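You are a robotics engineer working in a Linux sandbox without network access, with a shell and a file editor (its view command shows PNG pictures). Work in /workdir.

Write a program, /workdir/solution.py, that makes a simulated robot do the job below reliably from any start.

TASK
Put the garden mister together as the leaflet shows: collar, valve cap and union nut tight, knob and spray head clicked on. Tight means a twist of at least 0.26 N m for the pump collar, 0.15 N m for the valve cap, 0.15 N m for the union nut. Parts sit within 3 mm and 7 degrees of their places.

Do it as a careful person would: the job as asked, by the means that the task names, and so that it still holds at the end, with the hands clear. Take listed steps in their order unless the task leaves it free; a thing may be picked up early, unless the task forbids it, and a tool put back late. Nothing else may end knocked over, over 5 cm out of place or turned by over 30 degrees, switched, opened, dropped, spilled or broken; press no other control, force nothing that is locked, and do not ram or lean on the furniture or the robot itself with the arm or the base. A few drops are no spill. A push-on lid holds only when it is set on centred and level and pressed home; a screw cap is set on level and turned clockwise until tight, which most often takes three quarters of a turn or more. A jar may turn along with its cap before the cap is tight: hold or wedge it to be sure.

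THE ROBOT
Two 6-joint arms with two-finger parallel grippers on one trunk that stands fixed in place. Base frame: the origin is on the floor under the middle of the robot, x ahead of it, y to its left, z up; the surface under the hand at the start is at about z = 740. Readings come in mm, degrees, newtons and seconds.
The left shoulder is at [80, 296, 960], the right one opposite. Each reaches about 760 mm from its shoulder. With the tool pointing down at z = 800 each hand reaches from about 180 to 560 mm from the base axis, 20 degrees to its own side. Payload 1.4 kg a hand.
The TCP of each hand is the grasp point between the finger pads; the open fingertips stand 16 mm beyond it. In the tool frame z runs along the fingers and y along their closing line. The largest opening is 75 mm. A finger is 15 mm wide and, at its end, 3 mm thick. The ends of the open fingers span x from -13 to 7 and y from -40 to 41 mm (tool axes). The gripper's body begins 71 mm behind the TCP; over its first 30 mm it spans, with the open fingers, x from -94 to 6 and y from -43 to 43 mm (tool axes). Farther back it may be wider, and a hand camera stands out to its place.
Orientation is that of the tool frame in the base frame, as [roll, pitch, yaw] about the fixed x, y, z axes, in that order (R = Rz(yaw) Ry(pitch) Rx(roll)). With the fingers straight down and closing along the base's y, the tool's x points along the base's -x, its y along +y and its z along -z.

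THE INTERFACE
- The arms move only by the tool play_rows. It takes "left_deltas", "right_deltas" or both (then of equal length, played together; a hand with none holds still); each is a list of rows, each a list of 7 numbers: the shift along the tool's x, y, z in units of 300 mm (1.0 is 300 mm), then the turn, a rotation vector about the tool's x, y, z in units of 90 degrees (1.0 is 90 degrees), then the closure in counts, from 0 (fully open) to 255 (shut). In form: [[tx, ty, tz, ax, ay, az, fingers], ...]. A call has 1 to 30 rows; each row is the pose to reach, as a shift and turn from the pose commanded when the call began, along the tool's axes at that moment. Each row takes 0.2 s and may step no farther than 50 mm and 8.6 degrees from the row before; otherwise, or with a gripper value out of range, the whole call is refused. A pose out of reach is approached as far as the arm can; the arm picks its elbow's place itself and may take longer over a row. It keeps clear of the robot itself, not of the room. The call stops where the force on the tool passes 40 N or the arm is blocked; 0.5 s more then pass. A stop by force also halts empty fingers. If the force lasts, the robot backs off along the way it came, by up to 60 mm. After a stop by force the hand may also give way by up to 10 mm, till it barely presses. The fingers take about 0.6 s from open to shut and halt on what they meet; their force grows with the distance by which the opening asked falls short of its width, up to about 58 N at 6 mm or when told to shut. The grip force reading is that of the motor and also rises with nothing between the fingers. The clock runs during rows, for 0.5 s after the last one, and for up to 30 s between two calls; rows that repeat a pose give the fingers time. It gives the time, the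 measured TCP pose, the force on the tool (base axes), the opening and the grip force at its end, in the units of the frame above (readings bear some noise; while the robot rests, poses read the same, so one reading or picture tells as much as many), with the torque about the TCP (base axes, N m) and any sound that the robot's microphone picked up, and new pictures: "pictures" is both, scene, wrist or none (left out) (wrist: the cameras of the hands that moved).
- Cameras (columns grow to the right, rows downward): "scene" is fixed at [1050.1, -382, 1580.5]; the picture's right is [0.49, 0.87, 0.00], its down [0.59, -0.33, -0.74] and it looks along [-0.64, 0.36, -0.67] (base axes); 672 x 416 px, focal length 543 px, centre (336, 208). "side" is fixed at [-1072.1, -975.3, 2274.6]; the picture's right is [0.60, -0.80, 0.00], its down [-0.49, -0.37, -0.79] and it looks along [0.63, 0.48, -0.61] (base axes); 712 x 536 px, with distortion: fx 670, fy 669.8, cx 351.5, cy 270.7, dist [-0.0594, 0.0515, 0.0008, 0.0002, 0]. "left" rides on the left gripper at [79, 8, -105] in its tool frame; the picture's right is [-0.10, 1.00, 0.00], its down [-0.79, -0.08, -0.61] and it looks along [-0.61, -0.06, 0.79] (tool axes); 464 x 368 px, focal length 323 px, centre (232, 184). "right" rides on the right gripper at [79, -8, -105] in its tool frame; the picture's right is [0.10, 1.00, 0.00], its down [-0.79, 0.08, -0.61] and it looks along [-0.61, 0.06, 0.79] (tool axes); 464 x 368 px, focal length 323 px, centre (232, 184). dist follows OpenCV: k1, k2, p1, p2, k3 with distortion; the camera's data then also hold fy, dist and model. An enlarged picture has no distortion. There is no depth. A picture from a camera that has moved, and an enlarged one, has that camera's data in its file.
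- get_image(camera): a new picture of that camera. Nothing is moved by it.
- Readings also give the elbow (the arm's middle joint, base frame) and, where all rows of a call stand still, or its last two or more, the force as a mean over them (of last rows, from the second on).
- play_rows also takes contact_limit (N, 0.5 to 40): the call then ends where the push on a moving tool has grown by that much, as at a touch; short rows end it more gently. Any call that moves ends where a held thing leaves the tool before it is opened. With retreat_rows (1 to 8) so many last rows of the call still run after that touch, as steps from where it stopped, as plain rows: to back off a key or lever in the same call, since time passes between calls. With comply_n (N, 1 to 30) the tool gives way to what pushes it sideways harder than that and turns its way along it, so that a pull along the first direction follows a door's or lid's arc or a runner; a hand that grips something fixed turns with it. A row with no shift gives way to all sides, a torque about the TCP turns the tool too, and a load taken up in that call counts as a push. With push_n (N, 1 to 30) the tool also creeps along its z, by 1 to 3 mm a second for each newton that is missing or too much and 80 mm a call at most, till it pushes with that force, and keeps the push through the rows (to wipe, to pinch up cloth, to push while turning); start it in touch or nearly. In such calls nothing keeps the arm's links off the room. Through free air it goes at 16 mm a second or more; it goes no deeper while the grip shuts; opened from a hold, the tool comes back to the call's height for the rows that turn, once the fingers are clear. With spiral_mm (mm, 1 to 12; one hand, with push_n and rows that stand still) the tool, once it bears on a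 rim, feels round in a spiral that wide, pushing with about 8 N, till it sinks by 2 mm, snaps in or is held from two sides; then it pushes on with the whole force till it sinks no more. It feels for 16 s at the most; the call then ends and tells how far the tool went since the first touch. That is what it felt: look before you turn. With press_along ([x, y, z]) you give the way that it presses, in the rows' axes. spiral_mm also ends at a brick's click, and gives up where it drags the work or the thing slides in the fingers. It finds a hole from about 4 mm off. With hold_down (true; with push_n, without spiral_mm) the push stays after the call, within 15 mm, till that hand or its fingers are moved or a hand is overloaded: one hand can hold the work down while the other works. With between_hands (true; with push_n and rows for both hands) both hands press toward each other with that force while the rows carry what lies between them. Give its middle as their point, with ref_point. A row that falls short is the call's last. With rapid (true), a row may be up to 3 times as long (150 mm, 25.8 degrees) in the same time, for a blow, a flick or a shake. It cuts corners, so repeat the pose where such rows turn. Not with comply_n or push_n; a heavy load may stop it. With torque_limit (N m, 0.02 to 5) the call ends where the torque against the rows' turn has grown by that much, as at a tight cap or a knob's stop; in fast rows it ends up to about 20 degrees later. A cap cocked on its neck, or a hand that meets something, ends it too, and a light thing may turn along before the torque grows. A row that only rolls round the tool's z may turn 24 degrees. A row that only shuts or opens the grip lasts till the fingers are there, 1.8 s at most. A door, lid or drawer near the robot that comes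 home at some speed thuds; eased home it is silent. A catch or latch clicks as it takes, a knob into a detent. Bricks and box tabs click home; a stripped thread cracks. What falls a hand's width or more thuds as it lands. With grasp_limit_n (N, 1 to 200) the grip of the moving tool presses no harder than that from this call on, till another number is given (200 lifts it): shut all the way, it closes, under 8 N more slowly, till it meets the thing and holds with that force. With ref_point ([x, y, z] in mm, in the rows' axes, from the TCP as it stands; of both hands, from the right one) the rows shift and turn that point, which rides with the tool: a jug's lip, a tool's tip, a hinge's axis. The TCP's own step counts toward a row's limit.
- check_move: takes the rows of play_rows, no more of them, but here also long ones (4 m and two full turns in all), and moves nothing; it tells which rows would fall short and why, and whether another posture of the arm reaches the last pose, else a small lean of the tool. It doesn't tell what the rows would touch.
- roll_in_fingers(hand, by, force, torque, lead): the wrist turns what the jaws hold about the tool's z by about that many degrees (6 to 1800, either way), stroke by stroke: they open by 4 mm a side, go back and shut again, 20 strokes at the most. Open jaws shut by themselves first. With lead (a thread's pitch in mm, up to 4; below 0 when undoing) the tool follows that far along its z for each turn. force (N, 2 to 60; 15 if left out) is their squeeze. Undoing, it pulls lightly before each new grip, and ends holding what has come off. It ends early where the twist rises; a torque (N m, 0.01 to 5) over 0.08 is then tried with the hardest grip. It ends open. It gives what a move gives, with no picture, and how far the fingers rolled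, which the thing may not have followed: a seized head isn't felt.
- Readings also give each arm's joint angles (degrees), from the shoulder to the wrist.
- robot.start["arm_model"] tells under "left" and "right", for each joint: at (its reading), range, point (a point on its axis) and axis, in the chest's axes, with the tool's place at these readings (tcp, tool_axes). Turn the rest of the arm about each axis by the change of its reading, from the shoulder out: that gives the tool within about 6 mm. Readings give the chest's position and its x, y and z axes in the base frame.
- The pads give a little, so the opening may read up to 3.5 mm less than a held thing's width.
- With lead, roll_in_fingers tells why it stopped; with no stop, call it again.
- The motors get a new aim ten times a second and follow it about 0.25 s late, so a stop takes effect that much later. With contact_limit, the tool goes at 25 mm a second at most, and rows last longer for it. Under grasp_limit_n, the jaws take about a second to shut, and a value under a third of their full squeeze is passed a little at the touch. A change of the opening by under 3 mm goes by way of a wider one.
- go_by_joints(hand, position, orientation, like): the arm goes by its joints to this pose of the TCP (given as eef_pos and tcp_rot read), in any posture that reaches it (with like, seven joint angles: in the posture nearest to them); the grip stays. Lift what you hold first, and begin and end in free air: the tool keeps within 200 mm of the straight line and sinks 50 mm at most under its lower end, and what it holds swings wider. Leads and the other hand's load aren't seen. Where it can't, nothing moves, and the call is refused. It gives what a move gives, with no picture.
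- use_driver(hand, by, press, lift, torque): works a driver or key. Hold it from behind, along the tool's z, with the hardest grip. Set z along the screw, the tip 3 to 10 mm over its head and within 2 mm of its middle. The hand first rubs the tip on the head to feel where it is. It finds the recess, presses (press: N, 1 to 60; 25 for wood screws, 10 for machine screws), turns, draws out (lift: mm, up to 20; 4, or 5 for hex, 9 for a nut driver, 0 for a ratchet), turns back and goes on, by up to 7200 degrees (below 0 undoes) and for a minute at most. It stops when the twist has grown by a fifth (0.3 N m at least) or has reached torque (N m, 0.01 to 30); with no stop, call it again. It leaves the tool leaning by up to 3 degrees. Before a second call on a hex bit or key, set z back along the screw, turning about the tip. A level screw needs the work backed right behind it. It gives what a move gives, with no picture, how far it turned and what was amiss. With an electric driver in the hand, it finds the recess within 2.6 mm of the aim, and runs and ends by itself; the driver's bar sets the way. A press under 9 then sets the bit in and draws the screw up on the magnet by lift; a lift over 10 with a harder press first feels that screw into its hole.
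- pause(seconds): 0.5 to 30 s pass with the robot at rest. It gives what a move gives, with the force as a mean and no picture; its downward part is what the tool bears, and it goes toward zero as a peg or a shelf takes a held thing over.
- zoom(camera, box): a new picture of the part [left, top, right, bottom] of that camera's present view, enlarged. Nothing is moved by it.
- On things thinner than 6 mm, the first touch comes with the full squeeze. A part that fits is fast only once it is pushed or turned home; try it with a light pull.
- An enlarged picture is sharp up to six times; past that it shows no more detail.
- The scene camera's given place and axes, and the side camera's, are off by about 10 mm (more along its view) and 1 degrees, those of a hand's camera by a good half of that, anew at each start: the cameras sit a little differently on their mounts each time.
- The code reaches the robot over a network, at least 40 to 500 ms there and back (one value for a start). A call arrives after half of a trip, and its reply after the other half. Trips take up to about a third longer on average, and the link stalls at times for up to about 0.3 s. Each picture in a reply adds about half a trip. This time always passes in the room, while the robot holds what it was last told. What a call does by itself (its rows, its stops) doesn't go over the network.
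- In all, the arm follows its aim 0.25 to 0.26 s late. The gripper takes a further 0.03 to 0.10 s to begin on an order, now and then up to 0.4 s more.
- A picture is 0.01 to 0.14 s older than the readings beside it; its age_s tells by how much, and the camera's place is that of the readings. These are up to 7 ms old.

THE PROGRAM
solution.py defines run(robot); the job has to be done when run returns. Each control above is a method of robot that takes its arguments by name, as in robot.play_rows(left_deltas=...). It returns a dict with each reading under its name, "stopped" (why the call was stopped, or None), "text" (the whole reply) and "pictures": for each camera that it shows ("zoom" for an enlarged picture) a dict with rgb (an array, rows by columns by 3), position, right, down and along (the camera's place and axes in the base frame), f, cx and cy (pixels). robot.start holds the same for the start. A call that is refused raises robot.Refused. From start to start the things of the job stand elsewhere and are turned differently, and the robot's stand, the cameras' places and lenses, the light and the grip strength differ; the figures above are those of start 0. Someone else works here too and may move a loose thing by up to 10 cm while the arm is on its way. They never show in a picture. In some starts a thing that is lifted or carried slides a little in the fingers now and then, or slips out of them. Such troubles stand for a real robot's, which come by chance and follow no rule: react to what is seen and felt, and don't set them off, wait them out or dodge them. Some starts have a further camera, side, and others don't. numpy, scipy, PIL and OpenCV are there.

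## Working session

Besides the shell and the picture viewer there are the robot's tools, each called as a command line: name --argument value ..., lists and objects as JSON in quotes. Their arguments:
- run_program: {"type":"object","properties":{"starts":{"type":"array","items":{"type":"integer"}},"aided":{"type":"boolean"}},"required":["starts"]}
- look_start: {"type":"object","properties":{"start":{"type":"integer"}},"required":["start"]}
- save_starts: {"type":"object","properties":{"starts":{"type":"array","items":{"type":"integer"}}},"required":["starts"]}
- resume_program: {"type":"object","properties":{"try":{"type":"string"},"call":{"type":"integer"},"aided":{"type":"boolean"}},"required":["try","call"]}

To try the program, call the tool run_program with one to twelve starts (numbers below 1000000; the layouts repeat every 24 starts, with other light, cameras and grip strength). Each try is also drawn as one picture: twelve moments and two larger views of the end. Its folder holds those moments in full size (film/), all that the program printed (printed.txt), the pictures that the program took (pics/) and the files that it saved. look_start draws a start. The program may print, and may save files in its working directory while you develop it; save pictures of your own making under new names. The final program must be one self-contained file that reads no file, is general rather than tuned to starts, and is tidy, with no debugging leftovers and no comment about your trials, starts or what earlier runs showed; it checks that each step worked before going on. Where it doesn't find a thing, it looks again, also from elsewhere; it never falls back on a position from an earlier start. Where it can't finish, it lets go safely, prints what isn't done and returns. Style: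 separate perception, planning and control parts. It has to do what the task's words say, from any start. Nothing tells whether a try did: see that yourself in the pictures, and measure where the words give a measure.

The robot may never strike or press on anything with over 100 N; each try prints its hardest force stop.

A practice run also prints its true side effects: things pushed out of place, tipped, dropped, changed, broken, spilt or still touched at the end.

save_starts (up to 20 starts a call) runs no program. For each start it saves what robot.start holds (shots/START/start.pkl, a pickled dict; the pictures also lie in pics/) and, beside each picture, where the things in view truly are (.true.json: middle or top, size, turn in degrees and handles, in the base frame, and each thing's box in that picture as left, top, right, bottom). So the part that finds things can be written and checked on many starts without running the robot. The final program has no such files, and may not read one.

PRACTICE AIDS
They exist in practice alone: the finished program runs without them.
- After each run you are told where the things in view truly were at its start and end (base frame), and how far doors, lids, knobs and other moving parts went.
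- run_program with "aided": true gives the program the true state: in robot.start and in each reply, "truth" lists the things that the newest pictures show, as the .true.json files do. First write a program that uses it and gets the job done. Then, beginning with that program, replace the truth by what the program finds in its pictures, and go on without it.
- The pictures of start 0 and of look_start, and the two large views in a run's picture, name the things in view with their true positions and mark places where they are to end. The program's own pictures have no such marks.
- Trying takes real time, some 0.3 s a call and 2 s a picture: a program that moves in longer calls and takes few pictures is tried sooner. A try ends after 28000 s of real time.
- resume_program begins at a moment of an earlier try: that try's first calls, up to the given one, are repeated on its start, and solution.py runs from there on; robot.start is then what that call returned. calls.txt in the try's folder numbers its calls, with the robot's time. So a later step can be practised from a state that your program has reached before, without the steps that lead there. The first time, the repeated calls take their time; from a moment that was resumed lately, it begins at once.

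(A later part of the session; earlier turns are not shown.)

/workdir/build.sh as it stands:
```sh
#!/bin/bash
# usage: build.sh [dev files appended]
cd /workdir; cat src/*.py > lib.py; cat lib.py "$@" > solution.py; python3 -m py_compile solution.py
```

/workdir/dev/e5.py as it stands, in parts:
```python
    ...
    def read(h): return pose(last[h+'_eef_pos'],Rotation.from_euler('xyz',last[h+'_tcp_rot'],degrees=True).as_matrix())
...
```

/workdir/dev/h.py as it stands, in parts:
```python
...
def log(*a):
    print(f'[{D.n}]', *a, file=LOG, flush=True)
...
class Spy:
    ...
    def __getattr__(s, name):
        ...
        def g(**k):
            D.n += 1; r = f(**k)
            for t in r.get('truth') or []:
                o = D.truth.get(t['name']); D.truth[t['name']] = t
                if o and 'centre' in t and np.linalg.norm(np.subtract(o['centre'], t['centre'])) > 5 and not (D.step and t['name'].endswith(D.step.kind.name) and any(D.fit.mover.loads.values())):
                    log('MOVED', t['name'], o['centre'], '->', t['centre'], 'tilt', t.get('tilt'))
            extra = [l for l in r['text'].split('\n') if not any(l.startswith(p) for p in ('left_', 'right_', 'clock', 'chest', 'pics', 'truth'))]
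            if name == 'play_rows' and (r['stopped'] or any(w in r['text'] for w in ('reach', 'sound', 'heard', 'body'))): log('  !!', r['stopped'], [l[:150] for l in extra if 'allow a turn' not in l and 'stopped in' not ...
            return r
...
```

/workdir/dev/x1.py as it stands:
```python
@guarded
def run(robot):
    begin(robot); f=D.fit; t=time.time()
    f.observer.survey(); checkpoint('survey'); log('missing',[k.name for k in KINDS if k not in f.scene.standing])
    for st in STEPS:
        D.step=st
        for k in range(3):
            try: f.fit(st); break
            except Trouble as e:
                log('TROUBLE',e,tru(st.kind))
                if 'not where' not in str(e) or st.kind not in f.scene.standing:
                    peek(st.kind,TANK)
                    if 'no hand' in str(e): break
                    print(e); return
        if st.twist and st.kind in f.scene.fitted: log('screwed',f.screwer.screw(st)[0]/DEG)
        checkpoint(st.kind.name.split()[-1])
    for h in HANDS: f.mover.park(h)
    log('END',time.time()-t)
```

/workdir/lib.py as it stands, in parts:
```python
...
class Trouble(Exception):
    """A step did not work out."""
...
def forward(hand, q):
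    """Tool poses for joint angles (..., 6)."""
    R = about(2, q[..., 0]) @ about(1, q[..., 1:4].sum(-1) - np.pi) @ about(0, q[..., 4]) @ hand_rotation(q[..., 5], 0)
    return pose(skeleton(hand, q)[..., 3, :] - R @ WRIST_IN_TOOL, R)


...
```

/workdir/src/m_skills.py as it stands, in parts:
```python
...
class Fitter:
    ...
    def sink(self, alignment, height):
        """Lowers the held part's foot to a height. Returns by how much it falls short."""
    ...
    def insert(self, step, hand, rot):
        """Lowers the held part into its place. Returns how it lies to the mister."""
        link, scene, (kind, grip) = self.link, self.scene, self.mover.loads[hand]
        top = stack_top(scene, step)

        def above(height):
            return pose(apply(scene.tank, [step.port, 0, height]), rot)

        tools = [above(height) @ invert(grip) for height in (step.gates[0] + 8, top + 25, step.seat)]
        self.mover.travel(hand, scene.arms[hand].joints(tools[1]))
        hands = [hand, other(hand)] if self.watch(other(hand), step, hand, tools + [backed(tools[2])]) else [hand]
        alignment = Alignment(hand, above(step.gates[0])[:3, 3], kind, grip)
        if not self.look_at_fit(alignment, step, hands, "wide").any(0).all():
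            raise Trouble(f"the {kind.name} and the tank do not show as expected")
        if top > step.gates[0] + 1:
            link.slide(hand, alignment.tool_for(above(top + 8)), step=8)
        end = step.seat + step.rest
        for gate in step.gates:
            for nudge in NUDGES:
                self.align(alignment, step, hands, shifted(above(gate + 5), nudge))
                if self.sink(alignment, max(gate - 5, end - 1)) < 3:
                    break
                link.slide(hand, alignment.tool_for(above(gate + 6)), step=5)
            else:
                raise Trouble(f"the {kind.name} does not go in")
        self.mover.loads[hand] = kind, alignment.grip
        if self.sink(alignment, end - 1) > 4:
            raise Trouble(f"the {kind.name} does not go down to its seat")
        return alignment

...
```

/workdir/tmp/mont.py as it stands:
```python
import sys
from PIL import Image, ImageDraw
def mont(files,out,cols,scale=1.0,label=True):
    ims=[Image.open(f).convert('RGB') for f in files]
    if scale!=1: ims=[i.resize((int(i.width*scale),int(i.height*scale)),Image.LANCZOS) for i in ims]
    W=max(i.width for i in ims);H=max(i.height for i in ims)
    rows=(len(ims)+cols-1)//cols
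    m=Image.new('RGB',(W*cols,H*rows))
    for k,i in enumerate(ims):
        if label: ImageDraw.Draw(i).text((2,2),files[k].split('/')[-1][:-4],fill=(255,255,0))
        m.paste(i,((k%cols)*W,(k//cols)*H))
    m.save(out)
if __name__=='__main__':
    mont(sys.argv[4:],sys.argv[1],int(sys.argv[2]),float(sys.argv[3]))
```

```bash
cd /workdir; for d in runs/030_*; do echo $d; grep "MOVED\|TROUBLE\|SEAT\|screwed\|END\|Error\|Trouble\|missing\|sound" $d/log.txt | cut -c1-150 | head -36; done
```

```text
runs/030_start2
[1] MOVED parts tray [485.0, 290.0, 746.0] -> [485.0, -340.0, 757.0] tilt 0
[1] MOVED parts tray [485.0, -340.0, 757.0] -> [485.0, 290.0, 746.0] tilt 0
[2] MOVED parts tray [485.0, 290.0, 746.0] -> [485.0, -340.0, 757.0] tilt 0
[2] MOVED parts tray [485.0, -340.0, 757.0] -> [485.0, 290.0, 746.0] tilt 0
[3] MOVED parts tray [485.0, 290.0, 746.0] -> [485.0, -340.0, 757.0] tilt 0
[3] MOVED parts tray [485.0, -340.0, 757.0] -> [485.0, 290.0, 746.0] tilt 0
[4] MOVED parts tray [485.0, 290.0, 746.0] -> [485.0, -340.0, 757.0] tilt 0
[4] MOVED parts tray [485.0, -340.0, 757.0] -> [485.0, 290.0, 746.0] tilt 0
[5] MOVED parts tray [485.0, 290.0, 746.0] -> [485.0, -340.0, 757.0] tilt 0
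[5] MOVED parts tray [485.0, -340.0, 757.0] -> [485.0, 290.0, 746.0] tilt 0
[6] MOVED parts tray [485.0, 290.0, 746.0] -> [485.0, -340.0, 757.0] tilt 0
[6] MOVED parts tray [485.0, -340.0, 757.0] -> [485.0, 290.0, 746.0] tilt 0
[7] MOVED parts tray [485.0, 290.0, 746.0] -> [485.0, -340.0, 757.0] tilt 0
[7] MOVED parts tray [485.0, -340.0, 757.0] -> [485.0, 290.0, 746.0] tilt 0
[8] MOVED parts tray [485.0, 290.0, 746.0] -> [485.0, -340.0, 757.0] tilt 0
[8] MOVED parts tray [485.0, -340.0, 757.0] -> [485.0, 290.0, 746.0] tilt 0
[9] MOVED parts tray [485.0, 290.0, 746.0] -> [485.0, -340.0, 757.0] tilt 0
[9] MOVED parts tray [485.0, -340.0, 757.0] -> [485.0, 290.0, 746.0] tilt 0
[10] MOVED parts tray [485.0, 290.0, 746.0] -> [485.0, -340.0, 757.0] tilt 0
[10] MOVED parts tray [485.0, -340.0, 757.0] -> [485.0, 290.0, 746.0] tilt 0
[11] MOVED parts tray [485.0, 290.0, 746.0] -> [485.0, -340.0, 757.0] tilt 0
[11] MOVED parts tray [485.0, -340.0, 757.0] -> [485.0, 290.0, 746.0] tilt 0
[12] MOVED parts tray [485.0, 290.0, 746.0] -> [485.0, -340.0, 757.0] tilt 0
[12] MOVED parts tray [485.0, -340.0, 757.0] -> [485.0, 290.0, 746.0] tilt 0
[13] MOVED parts tray [485.0, 290.0, 746.0] -> [485.0, -340.0, 757.0] tilt 0
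[14] MOVED parts tray [485.0, -340.0, 757.0] -> [485.0, 290.0, 746.0] tilt 0
[14] MOVED parts tray [485.0, 290.0, 746.0] -> [485.0, -340.0, 757.0] tilt 0
[15] MOVED parts tray [485.0, -340.0, 757.0] -> [485.0, 290.0, 746.0] tilt 0
[15] MOVED parts tray [485.0, 290.0, 746.0] -> [485.0, -340.0, 757.0] tilt 0
[16] MOVED parts tray [485.0, -340.0, 757.0] -> [485.0, 290.0, 746.0] tilt 0
[16] MOVED parts tray [485.0, 290.0, 746.0] -> [485.0, -340.0, 757.0] tilt 0
[17] MOVED parts tray [485.0, -340.0, 757.0] -> [485.0, 290.0, 746.0] tilt 0
[17] MOVED parts tray [485.0, 290.0, 746.0] -> [485.0, -340.0, 757.0] tilt 0
[18] MOVED parts tray [485.0, -340.0, 757.0] -> [485.0, 290.0, 746.0] tilt 0
[18] MOVED parts tray [485.0, 290.0, 746.0] -> [485.0, -340.0, 757.0] tilt 0
[19] MOVED parts tray [485.0, -340.0, 757.0] -> [485.0, 290.0, 746.0] tilt 0
runs/030_start3
[1] MOVED parts tray [477.0, 439.0, 746.0] -> [494.0, -249.0, 757.0] tilt 0
[2] MOVED parts tray [494.0, -249.0, 757.0] -> [477.0, 439.0, 746.0] tilt 0
[2] MOVED parts tray [477.0, 439.0, 746.0] -> [494.0, -249.0, 757.0] tilt 0
[3] MOVED parts tray [494.0, -249.0, 757.0] -> [477.0, 439.0, 746.0] tilt 0
[3] MOVED parts tray [477.0, 439.0, 746.0] -> [494.0, -249.0, 757.0] tilt 0
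[4] MOVED parts tray [494.0, -249.0, 757.0] -> [477.0, 439.0, 746.0] tilt 0
[4] MOVED parts tray [477.0, 439.0, 746.0] -> [494.0, -249.0, 757.0] tilt 0
[5] MOVED parts tray [494.0, -249.0, 757.0] -> [477.0, 439.0, 746.0] tilt 0
[5] MOVED parts tray [477.0, 439.0, 746.0] -> [494.0, -249.0, 757.0] tilt 0
[6] MOVED parts tray [494.0, -249.0, 757.0] -> [477.0, 439.0, 746.0] tilt 0
[6] MOVED parts tray [477.0, 439.0, 746.0] -> [494.0, -249.0, 757.0] tilt 0
[7] MOVED parts tray [494.0, -249.0, 757.0] -> [477.0, 439.0, 746.0] tilt 0
[7] MOVED parts tray [477.0, 439.0, 746.0] -> [494.0, -249.0, 757.0] tilt 0
[8] MOVED parts tray [494.0, -249.0, 757.0] -> [477.0, 439.0, 746.0] tilt 0
[8] MOVED parts tray [477.0, 439.0, 746.0] -> [494.0, -249.0, 757.0] tilt 0
[9] MOVED parts tray [494.0, -249.0, 757.0] -> [477.0, 439.0, 746.0] tilt 0
[9] MOVED parts tray [477.0, 439.0, 746.0] -> [494.0, -249.0, 757.0] tilt 0
[10] MOVED parts tray [494.0, -249.0, 757.0] -> [477.0, 439.0, 746.0] tilt 0
[11] MOVED parts tray [477.0, 439.0, 746.0] -> [494.0, -249.0, 757.0] tilt 0
[11] MOVED parts tray [494.0, -249.0, 757.0] -> [477.0, 439.0, 746.0] tilt 0
[12] MOVED parts tray [477.0, 439.0, 746.0] -> [494.0, -249.0, 757.0] tilt 0
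[12] MOVED parts tray [494.0, -249.0, 757.0] -> [477.0, 439.0, 746.0] tilt 0
[13] MOVED parts tray [477.0, 439.0, 746.0] -> [494.0, -249.0, 757.0] tilt 0
[13] MOVED parts tray [494.0, -249.0, 757.0] -> [477.0, 439.0, 746.0] tilt 0
[14] MOVED parts tray [477.0, 439.0, 746.0] -> [494.0, -249.0, 757.0] tilt 0
[14] MOVED parts tray [494.0, -249.0, 757.0] -> [477.0, 439.0, 746.0] tilt 0
[15] MOVED parts tray [477.0, 439.0, 746.0] -> [494.0, -249.0, 757.0] tilt 0
[15] MOVED parts tray [494.0, -249.0, 757.0] -> [477.0, 439.0, 746.0] tilt 0
[16] MOVED parts tray [477.0, 439.0, 746.0] -> [494.0, -249.0, 757.0] tilt 0
[16] MOVED parts tray [494.0, -249.0, 757.0] -> [477.0, 439.0, 746.0] tilt 0
[17] MOVED parts tray [477.0, 439.0, 746.0] -> [494.0, -249.0, 757.0] tilt 0
[17] MOVED parts tray [494.0, -249.0, 757.0] -> [477.0, 439.0, 746.0] tilt 0
[18] MOVED parts tray [477.0, 439.0, 746.0] -> [494.0, -249.0, 757.0] tilt 0
[18] MOVED parts tray [494.0, -249.0, 757.0] -> [477.0, 439.0, 746.0] tilt 0
[19] MOVED parts tray [477.0, 439.0, 746.0] -> [494.0, -249.0, 757.0] tilt 0
[20] MOVED parts tray [494.0, -249.0, 757.0] -> [477.0, 439.0, 746.0] tilt 0
runs/030_start5
[1] MOVED parts tray [473.0, 297.0, 746.0] -> [485.0, -340.0, 757.0] tilt 0
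[1] MOVED parts tray [485.0, -340.0, 757.0] -> [473.0, 297.0, 746.0] tilt 0
[2] MOVED parts tray [473.0, 297.0, 746.0] -> [485.0, -340.0, 757.0] tilt 0
[2] MOVED parts tray [485.0, -340.0, 757.0] -> [473.0, 297.0, 746.0] tilt 0
[3] MOVED parts tray [473.0, 297.0, 746.0] -> [485.0, -340.0, 757.0] tilt 0
[3] MOVED parts tray [485.0, -340.0, 757.0] -> [473.0, 297.0, 746.0] tilt 0
[4] MOVED parts tray [473.0, 297.0, 746.0] -> [485.0, -340.0, 757.0] tilt 0
[4] MOVED parts tray [485.0, -340.0, 757.0] -> [473.0, 297.0, 746.0] tilt 0
[5] MOVED parts tray [473.0, 297.0, 746.0] -> [485.0, -340.0, 757.0] tilt 0
[5] MOVED parts tray [485.0, -340.0, 757.0] -> [473.0, 297.0, 746.0] tilt 0
[6] MOVED parts tray [473.0, 297.0, 746.0] -> [485.0, -340.0, 757.0] tilt 0
[6] MOVED parts tray [485.0, -340.0, 757.0] -> [473.0, 297.0, 746.0] tilt 0
[7] MOVED parts tray [473.0, 297.0, 746.0] -> [485.0, -340.0, 757.0] tilt 0
[7] MOVED parts tray [485.0, -340.0, 757.0] -> [473.0, 297.0, 746.0] tilt 0
[8] MOVED parts tray [473.0, 297.0, 746.0] -> [485.0, -340.0, 757.0] tilt 0
[8] MOVED parts tray [485.0, -340.0, 757.0] -> [473.0, 297.0, 746.0] tilt 0
[9] MOVED parts tray [473.0, 297.0, 746.0] -> [485.0, -340.0, 757.0] tilt 0
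[9] MOVED parts tray [485.0, -340.0, 757.0] -> [473.0, 297.0, 746.0] tilt 0
[10] MOVED parts tray [473.0, 297.0, 746.0] -> [485.0, -340.0, 757.0] tilt 0
[10] MOVED parts tray [485.0, -340.0, 757.0] -> [473.0, 297.0, 746.0] tilt 0
[11] MOVED parts tray [473.0, 297.0, 746.0] -> [485.0, -340.0, 757.0] tilt 0
[11] MOVED parts tray [485.0, -340.0, 757.0] -> [473.0, 297.0, 746.0] tilt 0
[12] MOVED parts tray [473.0, 297.0, 746.0] -> [485.0, -340.0, 757.0] tilt 0
[12] MOVED parts tray [485.0, -340.0, 757.0] -> [473.0, 297.0, 746.0] tilt 0
[13] MOVED parts tray [473.0, 297.0, 746.0] -> [485.0, -340.0, 757.0] tilt 0
[14] MOVED parts tray [485.0, -340.0, 757.0] -> [473.0, 297.0, 746.0] tilt 0
[14] MOVED parts tray [473.0, 297.0, 746.0] -> [485.0, -340.0, 757.0] tilt 0
[15] MOVED parts tray [485.0, -340.0, 757.0] -> [473.0, 297.0, 746.0] tilt 0
[15] MOVED parts tray [473.0, 297.0, 746.0] -> [485.0, -340.0, 757.0] tilt 0
[16] MOVED parts tray [485.0, -340.0, 757.0] -> [473.0, 297.0, 746.0] tilt 0
[16] MOVED parts tray [473.0, 297.0, 746.0] -> [485.0, -340.0, 757.0] tilt 0
[17] MOVED parts tray [485.0, -340.0, 757.0] -> [473.0, 297.0, 746.0] tilt 0
[17] MOVED parts tray [473.0, 297.0, 746.0] -> [485.0, -340.0, 757.0] tilt 0
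[18] MOVED parts tray [485.0, -340.0, 757.0] -> [473.0, 297.0, 746.0] tilt 0
[18] MOVED parts tray [473.0, 297.0, 746.0] -> [485.0, -340.0, 757.0] tilt 0
[19] MOVED parts tray [485.0, -340.0, 757.0] -> [473.0, 297.0, 746.0] tilt 0
runs/030_start7
[1] MOVED parts tray [476.0, -226.0, 757.0] -> [482.0, 405.0, 746.0] tilt 0
[1] MOVED parts tray [482.0, 405.0, 746.0] -> [476.0, -226.0, 757.0] tilt 0
[2] MOVED parts tray [476.0, -226.0, 757.0] -> [482.0, 405.0, 746.0] tilt 0
[2] MOVED parts tray [482.0, 405.0, 746.0] -> [476.0, -226.0, 757.0] tilt 0
[3] MOVED parts tray [476.0, -226.0, 757.0] -> [482.0, 405.0, 746.0] tilt 0
[3] MOVED parts tray [482.0, 405.0, 746.0] -> [476.0, -226.0, 757.0] tilt 0
[4] MOVED parts tray [476.0, -226.0, 757.0] -> [482.0, 405.0, 746.0] tilt 0
[4] MOVED parts tray [482.0, 405.0, 746.0] -> [476.0, -226.0, 757.0] tilt 0
[5] MOVED parts tray [476.0, -226.0, 757.0] -> [482.0, 405.0, 746.0] tilt 0
[5] MOVED parts tray [482.0, 405.0, 746.0] -> [476.0, -226.0, 757.0] tilt 0
[6] MOVED parts tray [476.0, -226.0, 757.0] -> [482.0, 405.0, 746.0] tilt 0
[6] MOVED parts tray [482.0, 405.0, 746.0] -> [476.0, -226.0, 757.0] tilt 0
[7] MOVED parts tray [476.0, -226.0, 757.0] -> [482.0, 405.0, 746.0] tilt 0
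[7] MOVED parts tray [482.0, 405.0, 746.0] -> [476.0, -226.0, 757.0] tilt 0
[8] MOVED parts tray [476.0, -226.0, 757.0] -> [482.0, 405.0, 746.0] tilt 0
[8] MOVED parts tray [482.0, 405.0, 746.0] -> [476.0, -226.0, 757.0] tilt 0
[9] MOVED parts tray [476.0, -226.0, 757.0] -> [482.0, 405.0, 746.0] tilt 0
[9] MOVED parts tray [482.0, 405.0, 746.0] -> [476.0, -226.0, 757.0] tilt 0
[10] MOVED parts tray [476.0, -226.0, 757.0] -> [482.0, 405.0, 746.0] tilt 0
[11] MOVED parts tray [482.0, 405.0, 746.0] -> [476.0, -226.0, 757.0] tilt 0
[11] MOVED parts tray [476.0, -226.0, 757.0] -> [482.0, 405.0, 746.0] tilt 0
[12] MOVED parts tray [482.0, 405.0, 746.0] -> [476.0, -226.0, 757.0] tilt 0
[12] MOVED parts tray [476.0, -226.0, 757.0] -> [482.0, 405.0, 746.0] tilt 0
[13] MOVED parts tray [482.0, 405.0, 746.0] -> [476.0, -226.0, 757.0] tilt 0
[13] MOVED parts tray [476.0, -226.0, 757.0] -> [482.0, 405.0, 746.0] tilt 0
[14] MOVED parts tray [482.0, 405.0, 746.0] -> [476.0, -226.0, 757.0] tilt 0
[14] MOVED parts tray [476.0, -226.0, 757.0] -> [482.0, 405.0, 746.0] tilt 0
[15] MOVED parts tray [482.0, 405.0, 746.0] -> [476.0, -226.0, 757.0] tilt 0
[15] MOVED parts tray [476.0, -226.0, 757.0] -> [482.0, 405.0, 746.0] tilt 0
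[16] MOVED parts tray [482.0, 405.0, 746.0] -> [476.0, -226.0, 757.0] tilt 0
[16] MOVED parts tray [476.0, -226.0, 757.0] -> [482.0, 405.0, 746.0] tilt 0
[17] MOVED parts tray [482.0, 405.0, 746.0] -> [476.0, -226.0, 757.0] tilt 0
[17] MOVED parts tray [476.0, -226.0, 757.0] -> [482.0, 405.0, 746.0] tilt 0
[18] MOVED parts tray [482.0, 405.0, 746.0] -> [476.0, -226.0, 757.0] tilt 0
[18] MOVED parts tray [476.0, -226.0, 757.0] -> [482.0, 405.0, 746.0] tilt 0
[19] MOVED parts tray [482.0, 405.0, 746.0] -> [476.0, -226.0, 757.0] tilt 0
```

```bash
cd /workdir && sed -i "s/if o and 'centre' in t and /if o and 'tray' not in t['name'] and 'centre' in t and /" dev/h.py && python3 - <<'E'
p='src/m_skills.py'; s=open(p).read()
s=s.replace('''        if self.sink(alignment, end - 1) > 4:
            raise Trouble(f"the {kind.name} does not go down to its seat")
''','''        if step.gates[-1] - 5 > end - 1:
            self.sink(alignment, end - 1)
''')
open(p,'w').write(s)
E
cat > tmp/s.sh <<'E'
#!/bin/bash
# usage: s.sh RUNNO pattern [maxlines per start] [width]
for d in /workdir/runs/$1_*; do echo "# $(basename $d)"; grep -E "$2" $d/log.txt | sed 's/np.float64//g; s/garden mister //; s/  */ /g' | cut -c1-${4:-130} | tail -${3:-12}; done | head -c 9000
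E
chmod +x tmp/s.sh; tmp/s.sh 030 "sink" 3; ./build.sh dev/h.py dev/x1.py
```

```text
# 030_start2
[134] feel sink 129 short 3.9 F [1.4 1.1 7.4] M [0.01, 0.0, 0.02] w 11.6 g 12.4
[145] feel sink 129 short 3.0 F [2. 0.9 5. ] M [-0.01, 0.04, -0.01] w 11.6 g 12.8
[146] feel sink 122 short 9.2 F [-2. -0.3 -0.9] M [-0.02, 0.0, -0.03] w 11.6 g 12.2
# 030_start3
[143] feel sink 149 short -0.2 F [-0.6 0.7 0.2] M [-0.05, 0.0, -0.01] w 10.8 g 21.6
[171] feel sink 129 short 1.8 F [-1. -1.5 0. ] M [0.01, 0.03, -0.02] w 10.8 g 22.2
[172] feel sink 122 short 5.1 F [-0.9 -0.9 2.4] M [-0.03, 0.04, 0.0] w 10.8 g 22.1
# 030_start5
[134] feel sink 129 short 5.7 F [0.7 0.7 3.8] M [0.06, 0.03, 0.02] w 11.2 g 13.4
[148] feel sink 129 short 2.0 F [ 1. -0.3 3.7] M [0.01, 0.08, -0.01] w 11.2 g 13.3
[149] feel sink 122 short 9.4 F [-2.3 1.2 -0.6] M [-0.02, 0.0, 0.01] w 11.2 g 13.7
# 030_start7
[111] feel sink 149 short 1.8 F [-0.4 -0.8 1. ] M [-0.05, -0.03, 0.01] w 12.1 g 11.0
[125] feel sink 129 short -0.0 F [0.7 1. 0. ] M [0.01, 0.03, 0.01] w 12.1 g 11.0
[126] feel sink 122 short 4.7 F [0.3 0.7 2.7] M [-0.02, 0.01, 0.01] w 12.1 g 11.7
```

run_program --starts '[2,3,5,7]' --aided true

```text
start 2: the program ran to its end; ended at 231 s after 200 calls; force stops 0; side effects: mister pin is still touched; picture: runs/031_start2/film.png
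truly, at the start (base frame, mm): garden mister tank middle [518.0, -31.0, 811.0], turned -85.0 degrees; neck seal middle [551.0, 233.0, 748.0], turned 152.0 degrees; pump barrel middle [433.0, 473.0, 790.0], turned -135.0 degrees; pump plunger middle [391.0, 303.0, 811.0], turned 125.0 degrees; guide bush middle [336.0, -40.0, 752.0], turned -175.0 degrees; valve pin middle [358.0, -111.0, 759.0], turned -105.0 degrees; valve spring middle [385.0, -36.0, 750.0], turned 85.0 degrees; dip tube middle [585.0, -270.0, 802.0], turned -90.0 degrees; riser pipe middle [472.0, -188.0, 777.0], turned 29.0 degrees; pump collar middle [353.0, 61.0, 755.0], turned 77.0 degrees; pump knob middle [306.0, 327.0, 755.0], turned 17.0 degrees; valve cap middle [679.0, -488.0, 751.0], turned 5.0 degrees; union nut middle [482.0, -420.0, 757.0], turned 58.0 degrees; spray head middle [537.0, -416.0, 759.0], turned -157.0 degrees; parts tray middle [485.0, -340.0, 757.0], turned -90.0 degrees; parts tray middle [485.0, 290.0, 746.0], turned -90.0 degrees
truly, at the end (base frame, mm): garden mister tank middle [518.0, -31.0, 811.0], turned -85.0 degrees; neck seal middle [551.0, 233.0, 748.0], turned 152.0 degrees; pump barrel middle [433.0, 473.0, 790.0], turned -135.0 degrees; pump plunger middle [391.0, 303.0, 811.0], turned 125.0 degrees; guide bush middle [336.0, -40.0, 752.0], turned -175.0 degrees; valve pin middle [513.0, 10.0, 896.0], turned -72.0 degrees; valve spring middle [385.0, -36.0, 750.0], turned 85.0 degrees; dip tube middle [585.0, -270.0, 802.0], turned -90.0 degrees; riser pipe middle [472.0, -188.0, 777.0], turned 29.0 degrees; pump collar middle [353.0, 61.0, 755.0], turned 77.0 degrees; pump knob middle [306.0, 327.0, 755.0], turned 17.0 degrees; valve cap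 middle [679.0, -488.0, 751.0], turned 5.0 degrees; union nut middle [482.0, -420.0, 757.0], turned 58.0 degrees; spray head middle [537.0, -416.0, 759.0], turned -157.0 degrees; garden mister leaflet middle [805.0, -18.0, 873.0], turned -101.0 degrees; parts tray middle [485.0, -340.0, 757.0], turned -90.0 degrees
the valve pin does not go in

start 3: the program ran to its end; ended at 1570 s after 947 calls; force stops 0; side effects: mister tank is still touched; picture: runs/031_start3/film.png
truly, at the start (base frame, mm): garden mister tank middle [504.0, 45.0, 811.0], turned 98.0 degrees; neck seal middle [365.0, 228.0, 744.0], turned -113.0 degrees; pump barrel middle [338.0, 521.0, 794.0], turned 172.0 degrees; pump plunger middle [508.0, 470.0, 811.0], turned 96.0 degrees; guide bush middle [324.0, 33.0, 752.0], turned 166.0 degrees; valve pin middle [376.0, 154.0, 759.0], turned -47.0 degrees; valve spring middle [588.0, -222.0, 754.0], turned 118.0 degrees; dip tube middle [596.0, -182.0, 802.0], turned -92.0 degrees; riser pipe middle [480.0, -222.0, 781.0], turned -178.0 degrees; pump collar middle [364.0, 378.0, 759.0], turned 150.0 degrees; pump knob middle [504.0, 239.0, 755.0], turned 85.0 degrees; valve cap middle [293.0, -258.0, 751.0], turned 167.0 degrees; union nut middle [298.0, -59.0, 753.0], turned -103.0 degrees; spray head middle [526.0, -153.0, 759.0], turned 163.0 degrees; parts tray middle [494.0, -249.0, 757.0], turned -92.0 degrees; parts tray middle [477.0, 439.0, 746.0], turned -85.0 degrees
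truly, at the end (base frame, mm): garden mister tank middle [507.0, 47.0, 811.0], turned 84.0 degrees; neck seal middle [510.0, 72.0, 882.0], turned -119.0 degrees; pump barrel middle [509.0, 72.0, 845.0], turned 98.0 degrees; pump plunger middle [510.0, 72.0, 866.0], turned 36.0 degrees; guide bush middle [510.0, 72.0, 899.0], turned -175.0 degrees; valve pin middle [517.0, 140.0, 875.0], turned 10.0 degrees; dip tube middle [503.0, 5.0, 824.0], turned -46.0 degrees; riser pipe middle [503.0, 5.0, 914.0], turned -164.0 degrees; pump collar middle [510.0, 73.0, 886.0], turned -138.0 degrees; pump knob middle [504.0, 239.0, 755.0], turned 85.0 degrees; valve cap middle [517.0, 140.0, 876.0], turned -14.0 degrees; union nut middle [503.0, 5.0, 878.0], turned 79.0 degrees; spray head middle [526.0, -153.0, 759.0], turned 163.0 degrees; parts tray middle [494.0, -249.0, 757.0], turned -92.0 degrees; garden mister leaflet middle [821.0, 27.0, 873.0], turned -95.0 degrees; parts tray middle [477.0, 439.0, 746.0], turned -85.0 degrees
uble("the tank does not show where it was")
<run_path>.Trouble: the tank does not show where it was

start 5: the program ran to its end; ended at 1697 s after 1012 calls; force stops 0; side effects: mister head is still touched; picture: runs/031_start5/film.png
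truly, at the start (base frame, mm): garden mister tank middle [552.0, -38.0, 811.0], turned 74.0 degrees; neck seal middle [337.0, 277.0, 748.0], turned -16.0 degrees; pump barrel middle [615.0, 220.0, 794.0], turned -152.0 degrees; pump plunger middle [456.0, 299.0, 811.0], turned 176.0 degrees; guide bush middle [394.0, 22.0, 752.0], turned -152.0 degrees; valve pin middle [643.0, -506.0, 759.0], turned -40.0 degrees; valve spring middle [291.0, -270.0, 750.0], turned -66.0 degrees; dip tube middle [585.0, -270.0, 802.0], turned -90.0 degrees; riser pipe middle [469.0, -223.0, 781.0], turned -166.0 degrees; pump collar middle [515.0, 393.0, 759.0], turned 64.0 degrees; pump knob middle [461.0, 188.0, 759.0], turned -16.0 degrees; valve cap middle [378.0, -52.0, 751.0], turned -44.0 degrees; union nut middle [548.0, -324.0, 757.0], turned 173.0 degrees; spray head middle [406.0, -397.0, 759.0], turned 117.0 degrees; parts tray middle [485.0, -340.0, 757.0], turned -90.0 degrees; parts tray middle [473.0, 297.0, 746.0], turned -90.0 degrees
truly, at the end (base frame, mm): garden mister tank middle [562.0, -23.0, 811.0], turned 29.0 degrees; pump barrel middle [584.0, -10.0, 845.0], turned 138.0 degrees; pump plunger middle [584.0, -10.0, 866.0], turned 100.0 degrees; guide bush middle [584.0, -10.0, 899.0], turned -169.0 degrees; valve pin middle [644.0, 23.0, 875.0], turned -25.0 degrees; valve spring middle [644.0, 23.0, 873.0], turned -103.0 degrees; dip tube middle [525.0, -44.0, 824.0], turned -87.0 degrees; riser pipe middle [526.0, -44.0, 914.0], turned 171.0 degrees; pump collar middle [585.0, -10.0, 886.0], turned 84.0 degrees; pump knob middle [461.0, 188.0, 759.0], turned -16.0 degrees; valve cap middle [644.0, 23.0, 876.0], turned 96.0 degrees; union nut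 middle [525.0, -44.0, 878.0], turned -22.0 degrees; spray head middle [559.0, -70.0, 992.0], turned 66.0 degrees; garden mister leaflet middle [788.0, 74.0, 873.0], turned -82.0 degrees; parts tray middle [485.0, -340.0, 757.0], turned -90.0 degrees; parts tray middle [473.0, 297.0, 746.0], turned -90.0 degrees
the spray head and the tank do not show as expected

start 7: the program ran to its end; ended at 177 s after 83 calls; force stops 0; side effects: none; picture: runs/031_start7/film.png
truly, at the start (base frame, mm): garden mister tank middle [532.0, 22.0, 811.0], turned -172.0 degrees; neck seal middle [329.0, 62.0, 744.0], turned -148.0 degrees; pump barrel middle [587.0, 220.0, 790.0], turned 3.0 degrees; pump plunger middle [299.0, 196.0, 808.0], turned -19.0 degrees; guide bush middle [492.0, 504.0, 756.0], turned -39.0 degrees; valve pin middle [374.0, -330.0, 763.0], turned -33.0 degrees; valve spring middle [439.0, -417.0, 750.0], turned 93.0 degrees; dip tube middle [574.0, -152.0, 802.0], turned -88.0 degrees; riser pipe middle [305.0, -15.0, 777.0], turned 80.0 degrees; pump collar middle [366.0, 427.0, 759.0], turned -111.0 degrees; pump knob middle [570.0, 523.0, 759.0], turned 13.0 degrees; valve cap middle [561.0, -251.0, 755.0], turned 95.0 degrees; union nut middle [539.0, -325.0, 757.0], turned -168.0 degrees; spray head middle [448.0, -324.0, 759.0], turned 116.0 degrees; parts tray middle [482.0, 405.0, 746.0], turned -88.0 degrees; parts tray middle [476.0, -226.0, 757.0], turned -88.0 degrees
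truly, at the end (base frame, mm): garden mister tank middle [532.0, 22.0, 811.0], turned -172.0 degrees; neck seal middle [329.0, 62.0, 744.0], turned -148.0 degrees; pump barrel middle [587.0, 220.0, 790.0], turned 3.0 degrees; pump plunger middle [299.0, 196.0, 808.0], turned -19.0 degrees; guide bush middle [492.0, 504.0, 756.0], turned -39.0 degrees; valve pin middle [438.0, 9.0, 875.0], turned 26.0 degrees; valve spring middle [453.0, -474.0, 750.0], turned 93.0 degrees; dip tube middle [574.0, -152.0, 802.0], turned -88.0 degrees; riser pipe middle [305.0, -15.0, 777.0], turned 80.0 degrees; pump collar middle [366.0, 427.0, 759.0], turned -111.0 degrees; pump knob middle [570.0, 523.0, 759.0], turned 13.0 degrees; valve cap middle [561.0, -251.0, 755.0], turned 95.0 degrees; union nut middle [539.0, -325.0, 757.0], turned -168.0 degrees; spray head middle [448.0, -324.0, 759.0], turned 116.0 degrees; parts tray middle [476.0, -226.0, 757.0], turned -88.0 degrees; dish soap bar middle [655.0, -650.0, 748.0], turned -87.0 degrees
the fingers did not close on the valve spring
```

```bash
cd /workdir; tmp/s.sh 031 "MOVED|TROUBLE|SEAT|screwed|END|Error|Trouble|sound" 22 110
```

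```text
# 031_start2
[199] TROUBLE the valve pin does not go in ([513.0, 10.0, 896.0], [877.0, 915.0], -72.0, 0)
# 031_start3
[74] SEAT valve pin 0.71/0.5 [0.6 0.7 0.4] true 0.0 0 
[115] SEAT valve spring 0.41/0.3 [ 0. 0. -9.] true 0.4000000000000057 0 
[120] TROUBLE the valve cap is not where it was ([293.0, -258.0, 751.0], [740.0, 761.0], 167.0, 0)
[124] TROUBLE the valve cap is not where it was ([293.0, -258.0, 751.0], [740.0, 761.0], 167.0, 0)
[152] SEAT valve cap 0.73/0.9 [-0.3 -0.3 4.7] true 5.200000000000003 0 
[274] SEAT valve cap 0.67/0.9 [-0.6 -0.7 -1.3] true 0.20000000000000284 0 
[277] screwed 916.177580755941
[309] SEAT dip tube 0.63/0.7 [0.7 0. 0.7] true 0.1999999999999993 0 
[344] SEAT riser pipe 0.78/0.9 [ 0.5 -0.5 -0.5] true 0.4000000000000057 0 
[393] SEAT union nut 0.71/0.8 [-1.2 -1.2 3.9] true 5.200000000000003 0 
[542] SEAT union nut 0.72/0.9 [ 0.4 -0.6 -0.6] true 0.20000000000000284 0 
[545] screwed 916.6107017862088
[594] SEAT neck seal 0.43/1.0 None true -1.4000000000000057 5 
[637] SEAT pump barrel 0.62/0.6 [-1.3 -0.5 -1.1] true -0.3999999999999986 0 
[673] SEAT pump plunger 0.71/0.3 [-0.6 0.4 -1. ] true -0.5 0 
[714] SEAT guide bush 0.62/0.7 [-0.5 -0.3 -0.6] true -0.5999999999999943 0 
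[754] SEAT pump collar 0.70/0.7 [-0.8 -0.6 7.5] true 8.0 0 
 if st.twist and st.kind in f.scene.fitted: log('screwed',f.screwer.screw(st)[0]/DEG)
 raise Trouble("the tank does not show where it was")
<run_path>.Trouble: the tank does not show where it was
# 031_start5
[582] SEAT union nut 0.74/0.9 [-0.3 -0.6 -0.4] true 0.20000000000000284 0 
[585] screwed 908.6400929917468
[626] SEAT neck seal 0.49/0.9 [-0.7 -2.4 0. ] true -1.4000000000000057 4 
[678] SEAT pump barrel 0.76/0.6 [-1.1 -1.3 -0.3] true -0.3999999999999986 0 
[710] SEAT pump plunger 0.58/0.3 [-0.3 -0.1 -1.5] true -0.5 0 
[747] SEAT guide bush 0.59/0.7 [ 0.1 -1.1 -0.6] true -0.5999999999999943 0 
[777] SEAT pump collar 0.78/0.7 [-0.4 -1.5 7.8] true 8.0 0 
[991] MOVED tank [572.0, -31.0, 811.0] -> [563.0, -23.0, 811.0] tilt 0
[991] MOVED neck seal [594.0, -17.0, 883.0] -> [585.0, -10.0, 882.0] tilt 0
[991] MOVED pump barrel [594.0, -17.0, 845.0] -> [585.0, -10.0, 845.0] tilt 0
[991] MOVED pump plunger [594.0, -17.0, 867.0] -> [585.0, -11.0, 866.0] tilt 0
[991] MOVED guide bush [594.0, -17.0, 899.0] -> [586.0, -10.0, 899.0] tilt 0
[991] MOVED valve pin [652.0, 19.0, 875.0] -> [645.0, 22.0, 875.0] tilt 0
[991] MOVED valve spring [652.0, 19.0, 873.0] -> [645.0, 22.0, 873.0] tilt 0
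[991] MOVED dip tube [537.0, -54.0, 824.0] -> [526.0, -44.0, 824.0] tilt 0
[991] MOVED riser pipe [537.0, -54.0, 914.0] -> [526.0, -44.0, 914.0] tilt 0
[991] MOVED pump collar [594.0, -17.0, 887.0] -> [586.0, -11.0, 886.0] tilt 0
[991] MOVED valve cap [651.0, 19.0, 876.0] -> [645.0, 23.0, 876.0] tilt 0
[991] MOVED union nut [537.0, -54.0, 878.0] -> [526.0, -44.0, 878.0] tilt 0
[995] SEAT pump collar 0.38/1.0 None true 0.0 0 
[998] screwed 955.0215238631646
[1011] TROUBLE the spray head and the tank do not show as expected ([559.0, -70.0, 992.0], [977.0, 1008.0], 66
# 031_start7
[77] SEAT valve pin 0.82/0.5 [ 0.8 -0. -0. ] true 0.0 0 
[80] MOVED valve spring [439.0, -417.0, 750.0] -> [453.0, -474.0, 750.0] tilt 0
[82] TROUBLE the fingers did not close on the valve spring ([453.0, -474.0, 750.0], [740.0, 760.0], 93.0, 0)
```

```bash
cd /workdir; nproc; for d in runs/031_*; do echo $d $(stat -c %y $d/ck_survey.pkl | cut -c12-19) $(stat -c %y $d/log.txt | cut -c12-19) $(awk '{print $4}' $d/calls.txt | sort | uniq -c | tr '\n' ' '); done; for c in survey pin spring cap tube pipe nut seal barrel plunger bush collar; do echo -n "$c $(stat -c %y runs/031_start5/ck_$c.pkl | cut -c12-19) "; done; echo; sed -n '/^\[7[6-9]\]/,$p' runs/031_start7/log.txt | cut -c1-150 | head -8; sed -n 76,83p runs/031_start7/calls.txt
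```

```text
2
runs/031_start2 21:39:42 21:42:00 15 get_image 128 play_rows 57 zoom
runs/031_start3 21:39:43 22:19:49 16 get_image 758 play_rows 173 zoom
runs/031_start5 21:39:51 22:21:39 15 get_image 816 play_rows 181 zoom
runs/031_start7 21:39:55 21:40:50 15 get_image 46 play_rows 22 zoom
survey 21:39:51 pin 21:40:32 spring 21:41:26 cap 21:49:49 tube 21:50:38 pipe 21:51:27 nut 21:59:50 seal 22:01:00 barrel 22:02:19 plunger 22:03:18 bush 22:04:41 collar 22:21:13 
[76] inspect right tank [515.2  20.2 739.9] 0.56/1.0 [ 1.1 -1.   4.6]
[77] SEAT valve pin 0.82/0.5 [ 0.8 -0.  -0. ] true 0.0 0 
[77] checkpoint pin
[77] ===== valve spring ('right', 25, -3.0)
[79] inspect right valve spring [ 452.4 -416.4  740. ] 0.53/1.0 [ 1.8 -2.1  0.1]
[80] MOVED valve spring [439.0, -417.0, 750.0] -> [453.0, -474.0, 750.0] tilt 0
[82]   grip right 0.0 {'grasp_limit_n': 12} 40.9 [-1.1 -0.6 -0.1]
[82] TROUBLE the fingers did not close on the valve spring ([453.0, -474.0, 750.0], [740.0, 760.0], 93.0, 0)
76 161.7 s zoom
77 162.2 s zoom
78 169.9 s play_rows
79 170.1 s zoom
80 172.3 s play_rows
81 173.7 s play_rows
82 176.1 s play_rows
83 176.3 s get_image
```

```bash
cd /workdir && head -22 runs/031_start2/log.txt | cut -c1-150 | tail -12; echo; grep -E "turned|press|!!" runs/031_start5/log.txt | sed -n '/^\[7[89]/,$p' | cut -c1-230 | tail -14; echo;  grep -E "turned|press|!!|inspect" runs/031_start3/log.txt | cut -c1-260 | tail -8
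```

```text
[41] inspect right valve pin [ 367.6 -114.4  742. ] 0.81/1.0 [-0.9 -2.2  2.1]
[43] inspect left pump collar [361.5  60.2 742. ] 0.75/1.0 [ 0.7  1.7 -0.4]
[45] inspect left pump plunger [400.1 303.7 742. ] 0.75/1.0 [-0.1  1.9  2.8]
[47] inspect left valve spring [392.1 -34.1 742. ] 0.57/1.0 [1.5 1.5 1. ]
[47] checkpoint survey
[47] missing []
[47] ===== valve pin ('left', 30, -1.2)
[49] inspect left valve pin [ 366.2 -112.9  740. ] 0.75/1.0 [ 0.2 -4.7  3.3]
[55]   grip left 4.9 {'grasp_limit_n': 20} 19.3 [ 0.8 -2.   1. ]
[59]  align wide left 0.55/1.0 0.76/0.8 [-1.8 -2.7 -2.1  0.3  0.1  0.7] [0. 0. 0. 0. 0. 0.] [ 1.2 -1.1 -0.2  0.9  0.3 -0. ]
[60]  align wide right 0.58/0.7 0.69/0.7 [-3.1 -2.2 -0.9  0.2 -0.   0.7] [-0.9 -2.4 -2.3 -0.2  0.1  0.1] [ 0.5 -0.1  0.9  0.3 -0.1 -0. ]
[63]  align 878.8 left 0.47/0.4 0.63/0.7 [-2.8 -2.7 -1.5  0.3  0.1  0.9] [-0.9 -2.  -2.6 -0.2 -0.1  0.1] [-0.1  0.5  1.1 -0.3 -0.4 -0. ]

[849]  turned 61 [] pin [-1.2  0.1 14.6] ([576.0, -13.0, 892.0], [877.0, 907.0], 22.0, 0)
[861]  turned 60 [] pin [-0.4  1.9 13.3] ([576.0, -12.0, 891.0], [876.0, 906.0], -38.0, 0)
[872]  turned 60 [] pin [-1.1  0.2 14.1] ([576.0, -12.0, 891.0], [876.0, 906.0], -98.0, 0)
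[884]  turned 60 [] pin [-0.9  1.  12.8] ([576.0, -11.0, 890.0], [875.0, 905.0], -159.0, 0)
[894]  turned 60 [] pin [-0.5 -0.5 13.6] ([577.0, -11.0, 890.0], [875.0, 905.0], 141.0, 0)
[904]  turned 60 [] pin [-0.1  0.7 13.1] ([577.0, -11.0, 889.0], [874.0, 904.0], 80.0, 0)
[915]  turned 60 [] pin [-0.6  0.  12.7] ([577.0, -11.0, 889.0], [874.0, 904.0], 20.0, 0)
[926]  turned 60 [] pin [ 0.2 -0.1 14.2] ([577.0, -11.0, 888.0], [873.0, 903.0], -41.0, 0)
[936]  turned 60 [] pin [-0.8  0.5 13.7] ([577.0, -10.0, 888.0], [873.0, 903.0], -101.0, 0)
[947]  turned 60 [] pin [-1.  -0.6 14.3] ([577.0, -10.0, 887.0], [872.0, 902.0], -161.0, 0)
[959]  turned 60 [] pin [ 0.1 -0.8 13.7] ([577.0, -10.0, 887.0], [872.0, 902.0], 139.0, 0)
[968]   !! stopped in row 4 (left hand): the torque grew by the amount asked; the commanded pose is now the measured one []
[970]   press right 13.0 True [-1.9 -0.8 11. ] [563.6 -98.8 868.6]
[990]  turned 52 [-0.01, 0.2, 0.23, 0.44, 0.3, 0.33, 0.31, 0.35, 0.27, 0.29, 0.32, 0.32, 0.36, 0.35, 0.41, 0.41, 0.44, 0.46, 0.43, 0.48] pin [-4.3 -1.8 13.6] ([594.0, -17.0, 887.0], [871.0, 902.0], 87.0, 0)

[913] inspect left tank [485.1  77.4 740. ] 0.47/0.8 [-0.3 -0.5 -3.2]
[919]  turned 65 [] pin [ 0.   1.2 15.2] ([502.0, 77.0, 887.0], [872.0, 902.0], -75.0, 0)
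[923] inspect left tank [484.3  78.  740. ] 0.46/0.8 [ 0.3 -1.2 -3. ]
[929]   !! stopped in row 3 (left hand): the torque grew by the amount asked; the commanded pose is now the measured one []
[931]   press right 13.0 True [ 0.  -0.2 14.4] [460.4  -6.5 867.9]
[942]  turned 63 [-0.12, 0.18, 0.1, 0.16, 0.19, 0.26, 0.29, 0.28] pin [-0.8  0.1 14. ] ([510.0, 73.0, 886.0], [871.0, 902.0], -138.0, 0)
[946] inspect left tank [484.2  78.  740. ] 0.28/0.8 REJECT
[947] inspect left tank [484.2  78.  740. ] 0.42/0.8 REJECT
```

```bash
cd /workdir
rm -f tmp/v.png; python3 tmp/mont.py tmp/v.png 3 0.85 runs/031_start3/ov/0115_* runs/031_start3/ov/0117_* runs/031_start3/ov/0122_* runs/031_start3/ov/0923_* runs/031_start5/ov/0995_* runs/031_start3/ov/0594_*; grep -E "^\[(11[5-9]|12[0-7])\] insp" runs/031_start3/log.txt | cut -c1-120; grep tank runs/031_start2/log.txt | head -3 | cut -c1-120; sed -n 56,128p src/e_detect.py
```

```text
[118] inspect left valve cap [ 276.9 -260.5  740. ] 0.24/1.0 REJECT
[120] inspect left valve cap [ 280.  -272.8  742. ] 0.67/1.0 [-5.  11.3  6.9]
[122] inspect left valve cap [ 276.2 -264.5  740. ] 0.41/1.0 REJECT
[124] inspect left valve cap [ 277.3 -268.4  742. ] 0.67/1.0 [-3.7  7.3  4.6]
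[125] inspect left valve cap [ 274.5 -262.6  740. ] 0.67/1.0 [-0.5  2.   4.1]
[36] inspect right tank [530.9 -55.8 740. ] 0.54/1.0 [-2.4 -5.7  4.9]
[200] truth ('valve pin', ([513.0, 10.0, 896.0], [877.0, 915.0], -72.0, 0)) ('tank', ([518.0, -31.0, 811.0], [740.0, 882
class Finder:
    """Scores places on the table by how well a part there would explain a picture's edges and colours."""

    def __init__(self, view):
        self.view, self.colours, self.edges = view, colour_maps(view), view.widened_edge_maps(3)
        self.clutter = self.edges.mean(0, keepdims=True)
        pixels = np.stack(np.meshgrid(*(np.arange(1.0, n, 2) for n in view.size)), -1)
        self.pixels = pixels.reshape(-1, 2)
        coarse = pixels[1::2, 1::2]
        clear = view.shows(view.eye + 260 * view.rays(coarse.reshape(-1, 2))).reshape(coarse.shape[:2])
        self.clear = cv2.resize(np.uint8(clear), tuple(view.size), interpolation=cv2.INTER_NEAREST)

    def mean(self, maps, layers, pixels):
        """Mean of the maps over each row of pixels; what cannot be seen counts for a little less."""
        x, y = np.moveaxis(np.clip(pixels + 0.5, 0, self.view.size - 1).astype(int), -1, 0)
        clear = self.clear[y, x]
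        return (maps[layers, y, x] * clear).sum(-1) / np.maximum(clear.sum(-1), 0.8 * clear.shape[-1])

    def score(self, kind, feet):
        view, scores = self.view, np.zeros(len(feet))
        to_eye = unit(view.eye - feet - kind.centre)
        poses = pose(feet, about(2, bearing(to_eye)))
        elevations = np.rint(np.arcsin(to_eye[:, 2]) / DEG / 8).astype(int) * 8
        for elevation in np.unique(elevations):
            points, tangents, spots, colours, around = template(kind, elevation)
            group = np.flatnonzero(elevations == elevation)
            colour = self.mean(self.colours, colours, view.project(apply(poses[group], spots)))
            group, colour = group[colour > 0.3], colour[colour > 0.3]
            pixels, ahead = (view.project(apply(poses[group], p)) for p in (points, points + tangents))
            edges = self.mean(self.edges, direction_bins(ahead - pixels), pixels)
            pixels = view.project(apply(poses[group], around))
            if kind.colours[0][2] != "white":
                colour -= 0.6 * self.mean(self.colours, colours[0], pixels)
            scores[group] = np.sqrt(np.maximum(colour, 0)) * (edges - 0.5 * self.mean(self.clutter, 0, pixels))
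        return scores

    def best_turn(self, kind, foot):
        """The pose and score of a part that is not round, turned so that its extras and marks fit best."""
        view = self.view
        poses = pose(foot, about(2, np.arange(0, 360, 3) * DEG))
        spots = np.array([m[:3] for m in kind.marks], float)
        colours = np.array([COLOURS.index(m[3]) for m in kind.marks])
        scores = sum(self.mean(self.colours, c, view.project(apply(poses, spots[colours == c])))
                     for c in np.unique(colours)) / 4
        for i in np.flatnonzero(scores > 0.5 * scores.max()):
            points, tangents = Body(kind.extras, poses[i]).outline(view.eye, 5)
            pixels = view.project(points)
            scores[i] += self.mean(self.edges, direction_bins(view.project(points + tangents) - pixels), pixels)
        return poses[scores.argmax()], scores.max()

    def find(self, kind, near=None, within=np.inf, count=3):
        """The best places as (score, pose)."""
        view, foot_z = self.view, foot_level(kind)
        rays = view.rays(self.pixels)
        depth = (foot_z + kind.centre[2] - view.eye[2]) / np.minimum(rays[:, 2], -1e-3)
        feet = view.eye + depth[:, None] * rays - kind.centre
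        keep = (depth > 60) & (depth < 650) & ((feet[:, :2] > WORK_AREA[0]) & (feet[:, :2] < WORK_AREA[1])).all(1)
        if near is not None:
            keep &= np.linalg.norm(feet[:, :2] - near[:2], axis=1) < within
        feet = feet[keep]
        scores, found = self.score(kind, feet), []
        while len(found) < count and scores.max(initial=0) > 0.2:
            score, foot = scores.max(), feet[scores.argmax()]
            T, turn_score = self.best_turn(kind, foot) if kind.marks else (pose(foot), score)
            found.append((np.sqrt(score * turn_score), T))
            scores[np.linalg.norm(feet - foot, axis=1) < 2 * kind.radius] = 0
        return sorted(found, key=lambda f: -f[0])


TRAY_SIZE, TRAY_RIM_Z = np.array([330.0, 260.0]), 753.0
LEAFLET_WIDTH = 420.0
LEAFLET = Block([(x, side * LEAFLET_WIDTH / 2, z) for side in (-1, 1) for x, z in ((0, 0), (185, 236), (185, 0))])
Traceback (most recent call last):
  File "/workdir/tmp/mont.py", line 14, in <module>
    mont(sys.argv[4:],sys.argv[1],int(sys.argv[2]),float(sys.argv[3]))
    ~~~~^^^^^^^^^^^^^^^^^^^^^^^^^^^^^^^^^^^^^^^^^^^^^^^^^^^^^^^^^^^^^^
  File "/workdir/tmp/mont.py", line 4, in mont
    ims=[Image.open(f).convert('RGB') for f in files]
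         ~~~~~~~~~~^^^
FileNotFoundError: [Errno 2] No such file or directory: 'runs/031_start3/ov/0117_*'
```

View /workdir/tmp/v.png

```text
The path /workdir/tmp/v.png does not exist. Please provide a valid path.
```

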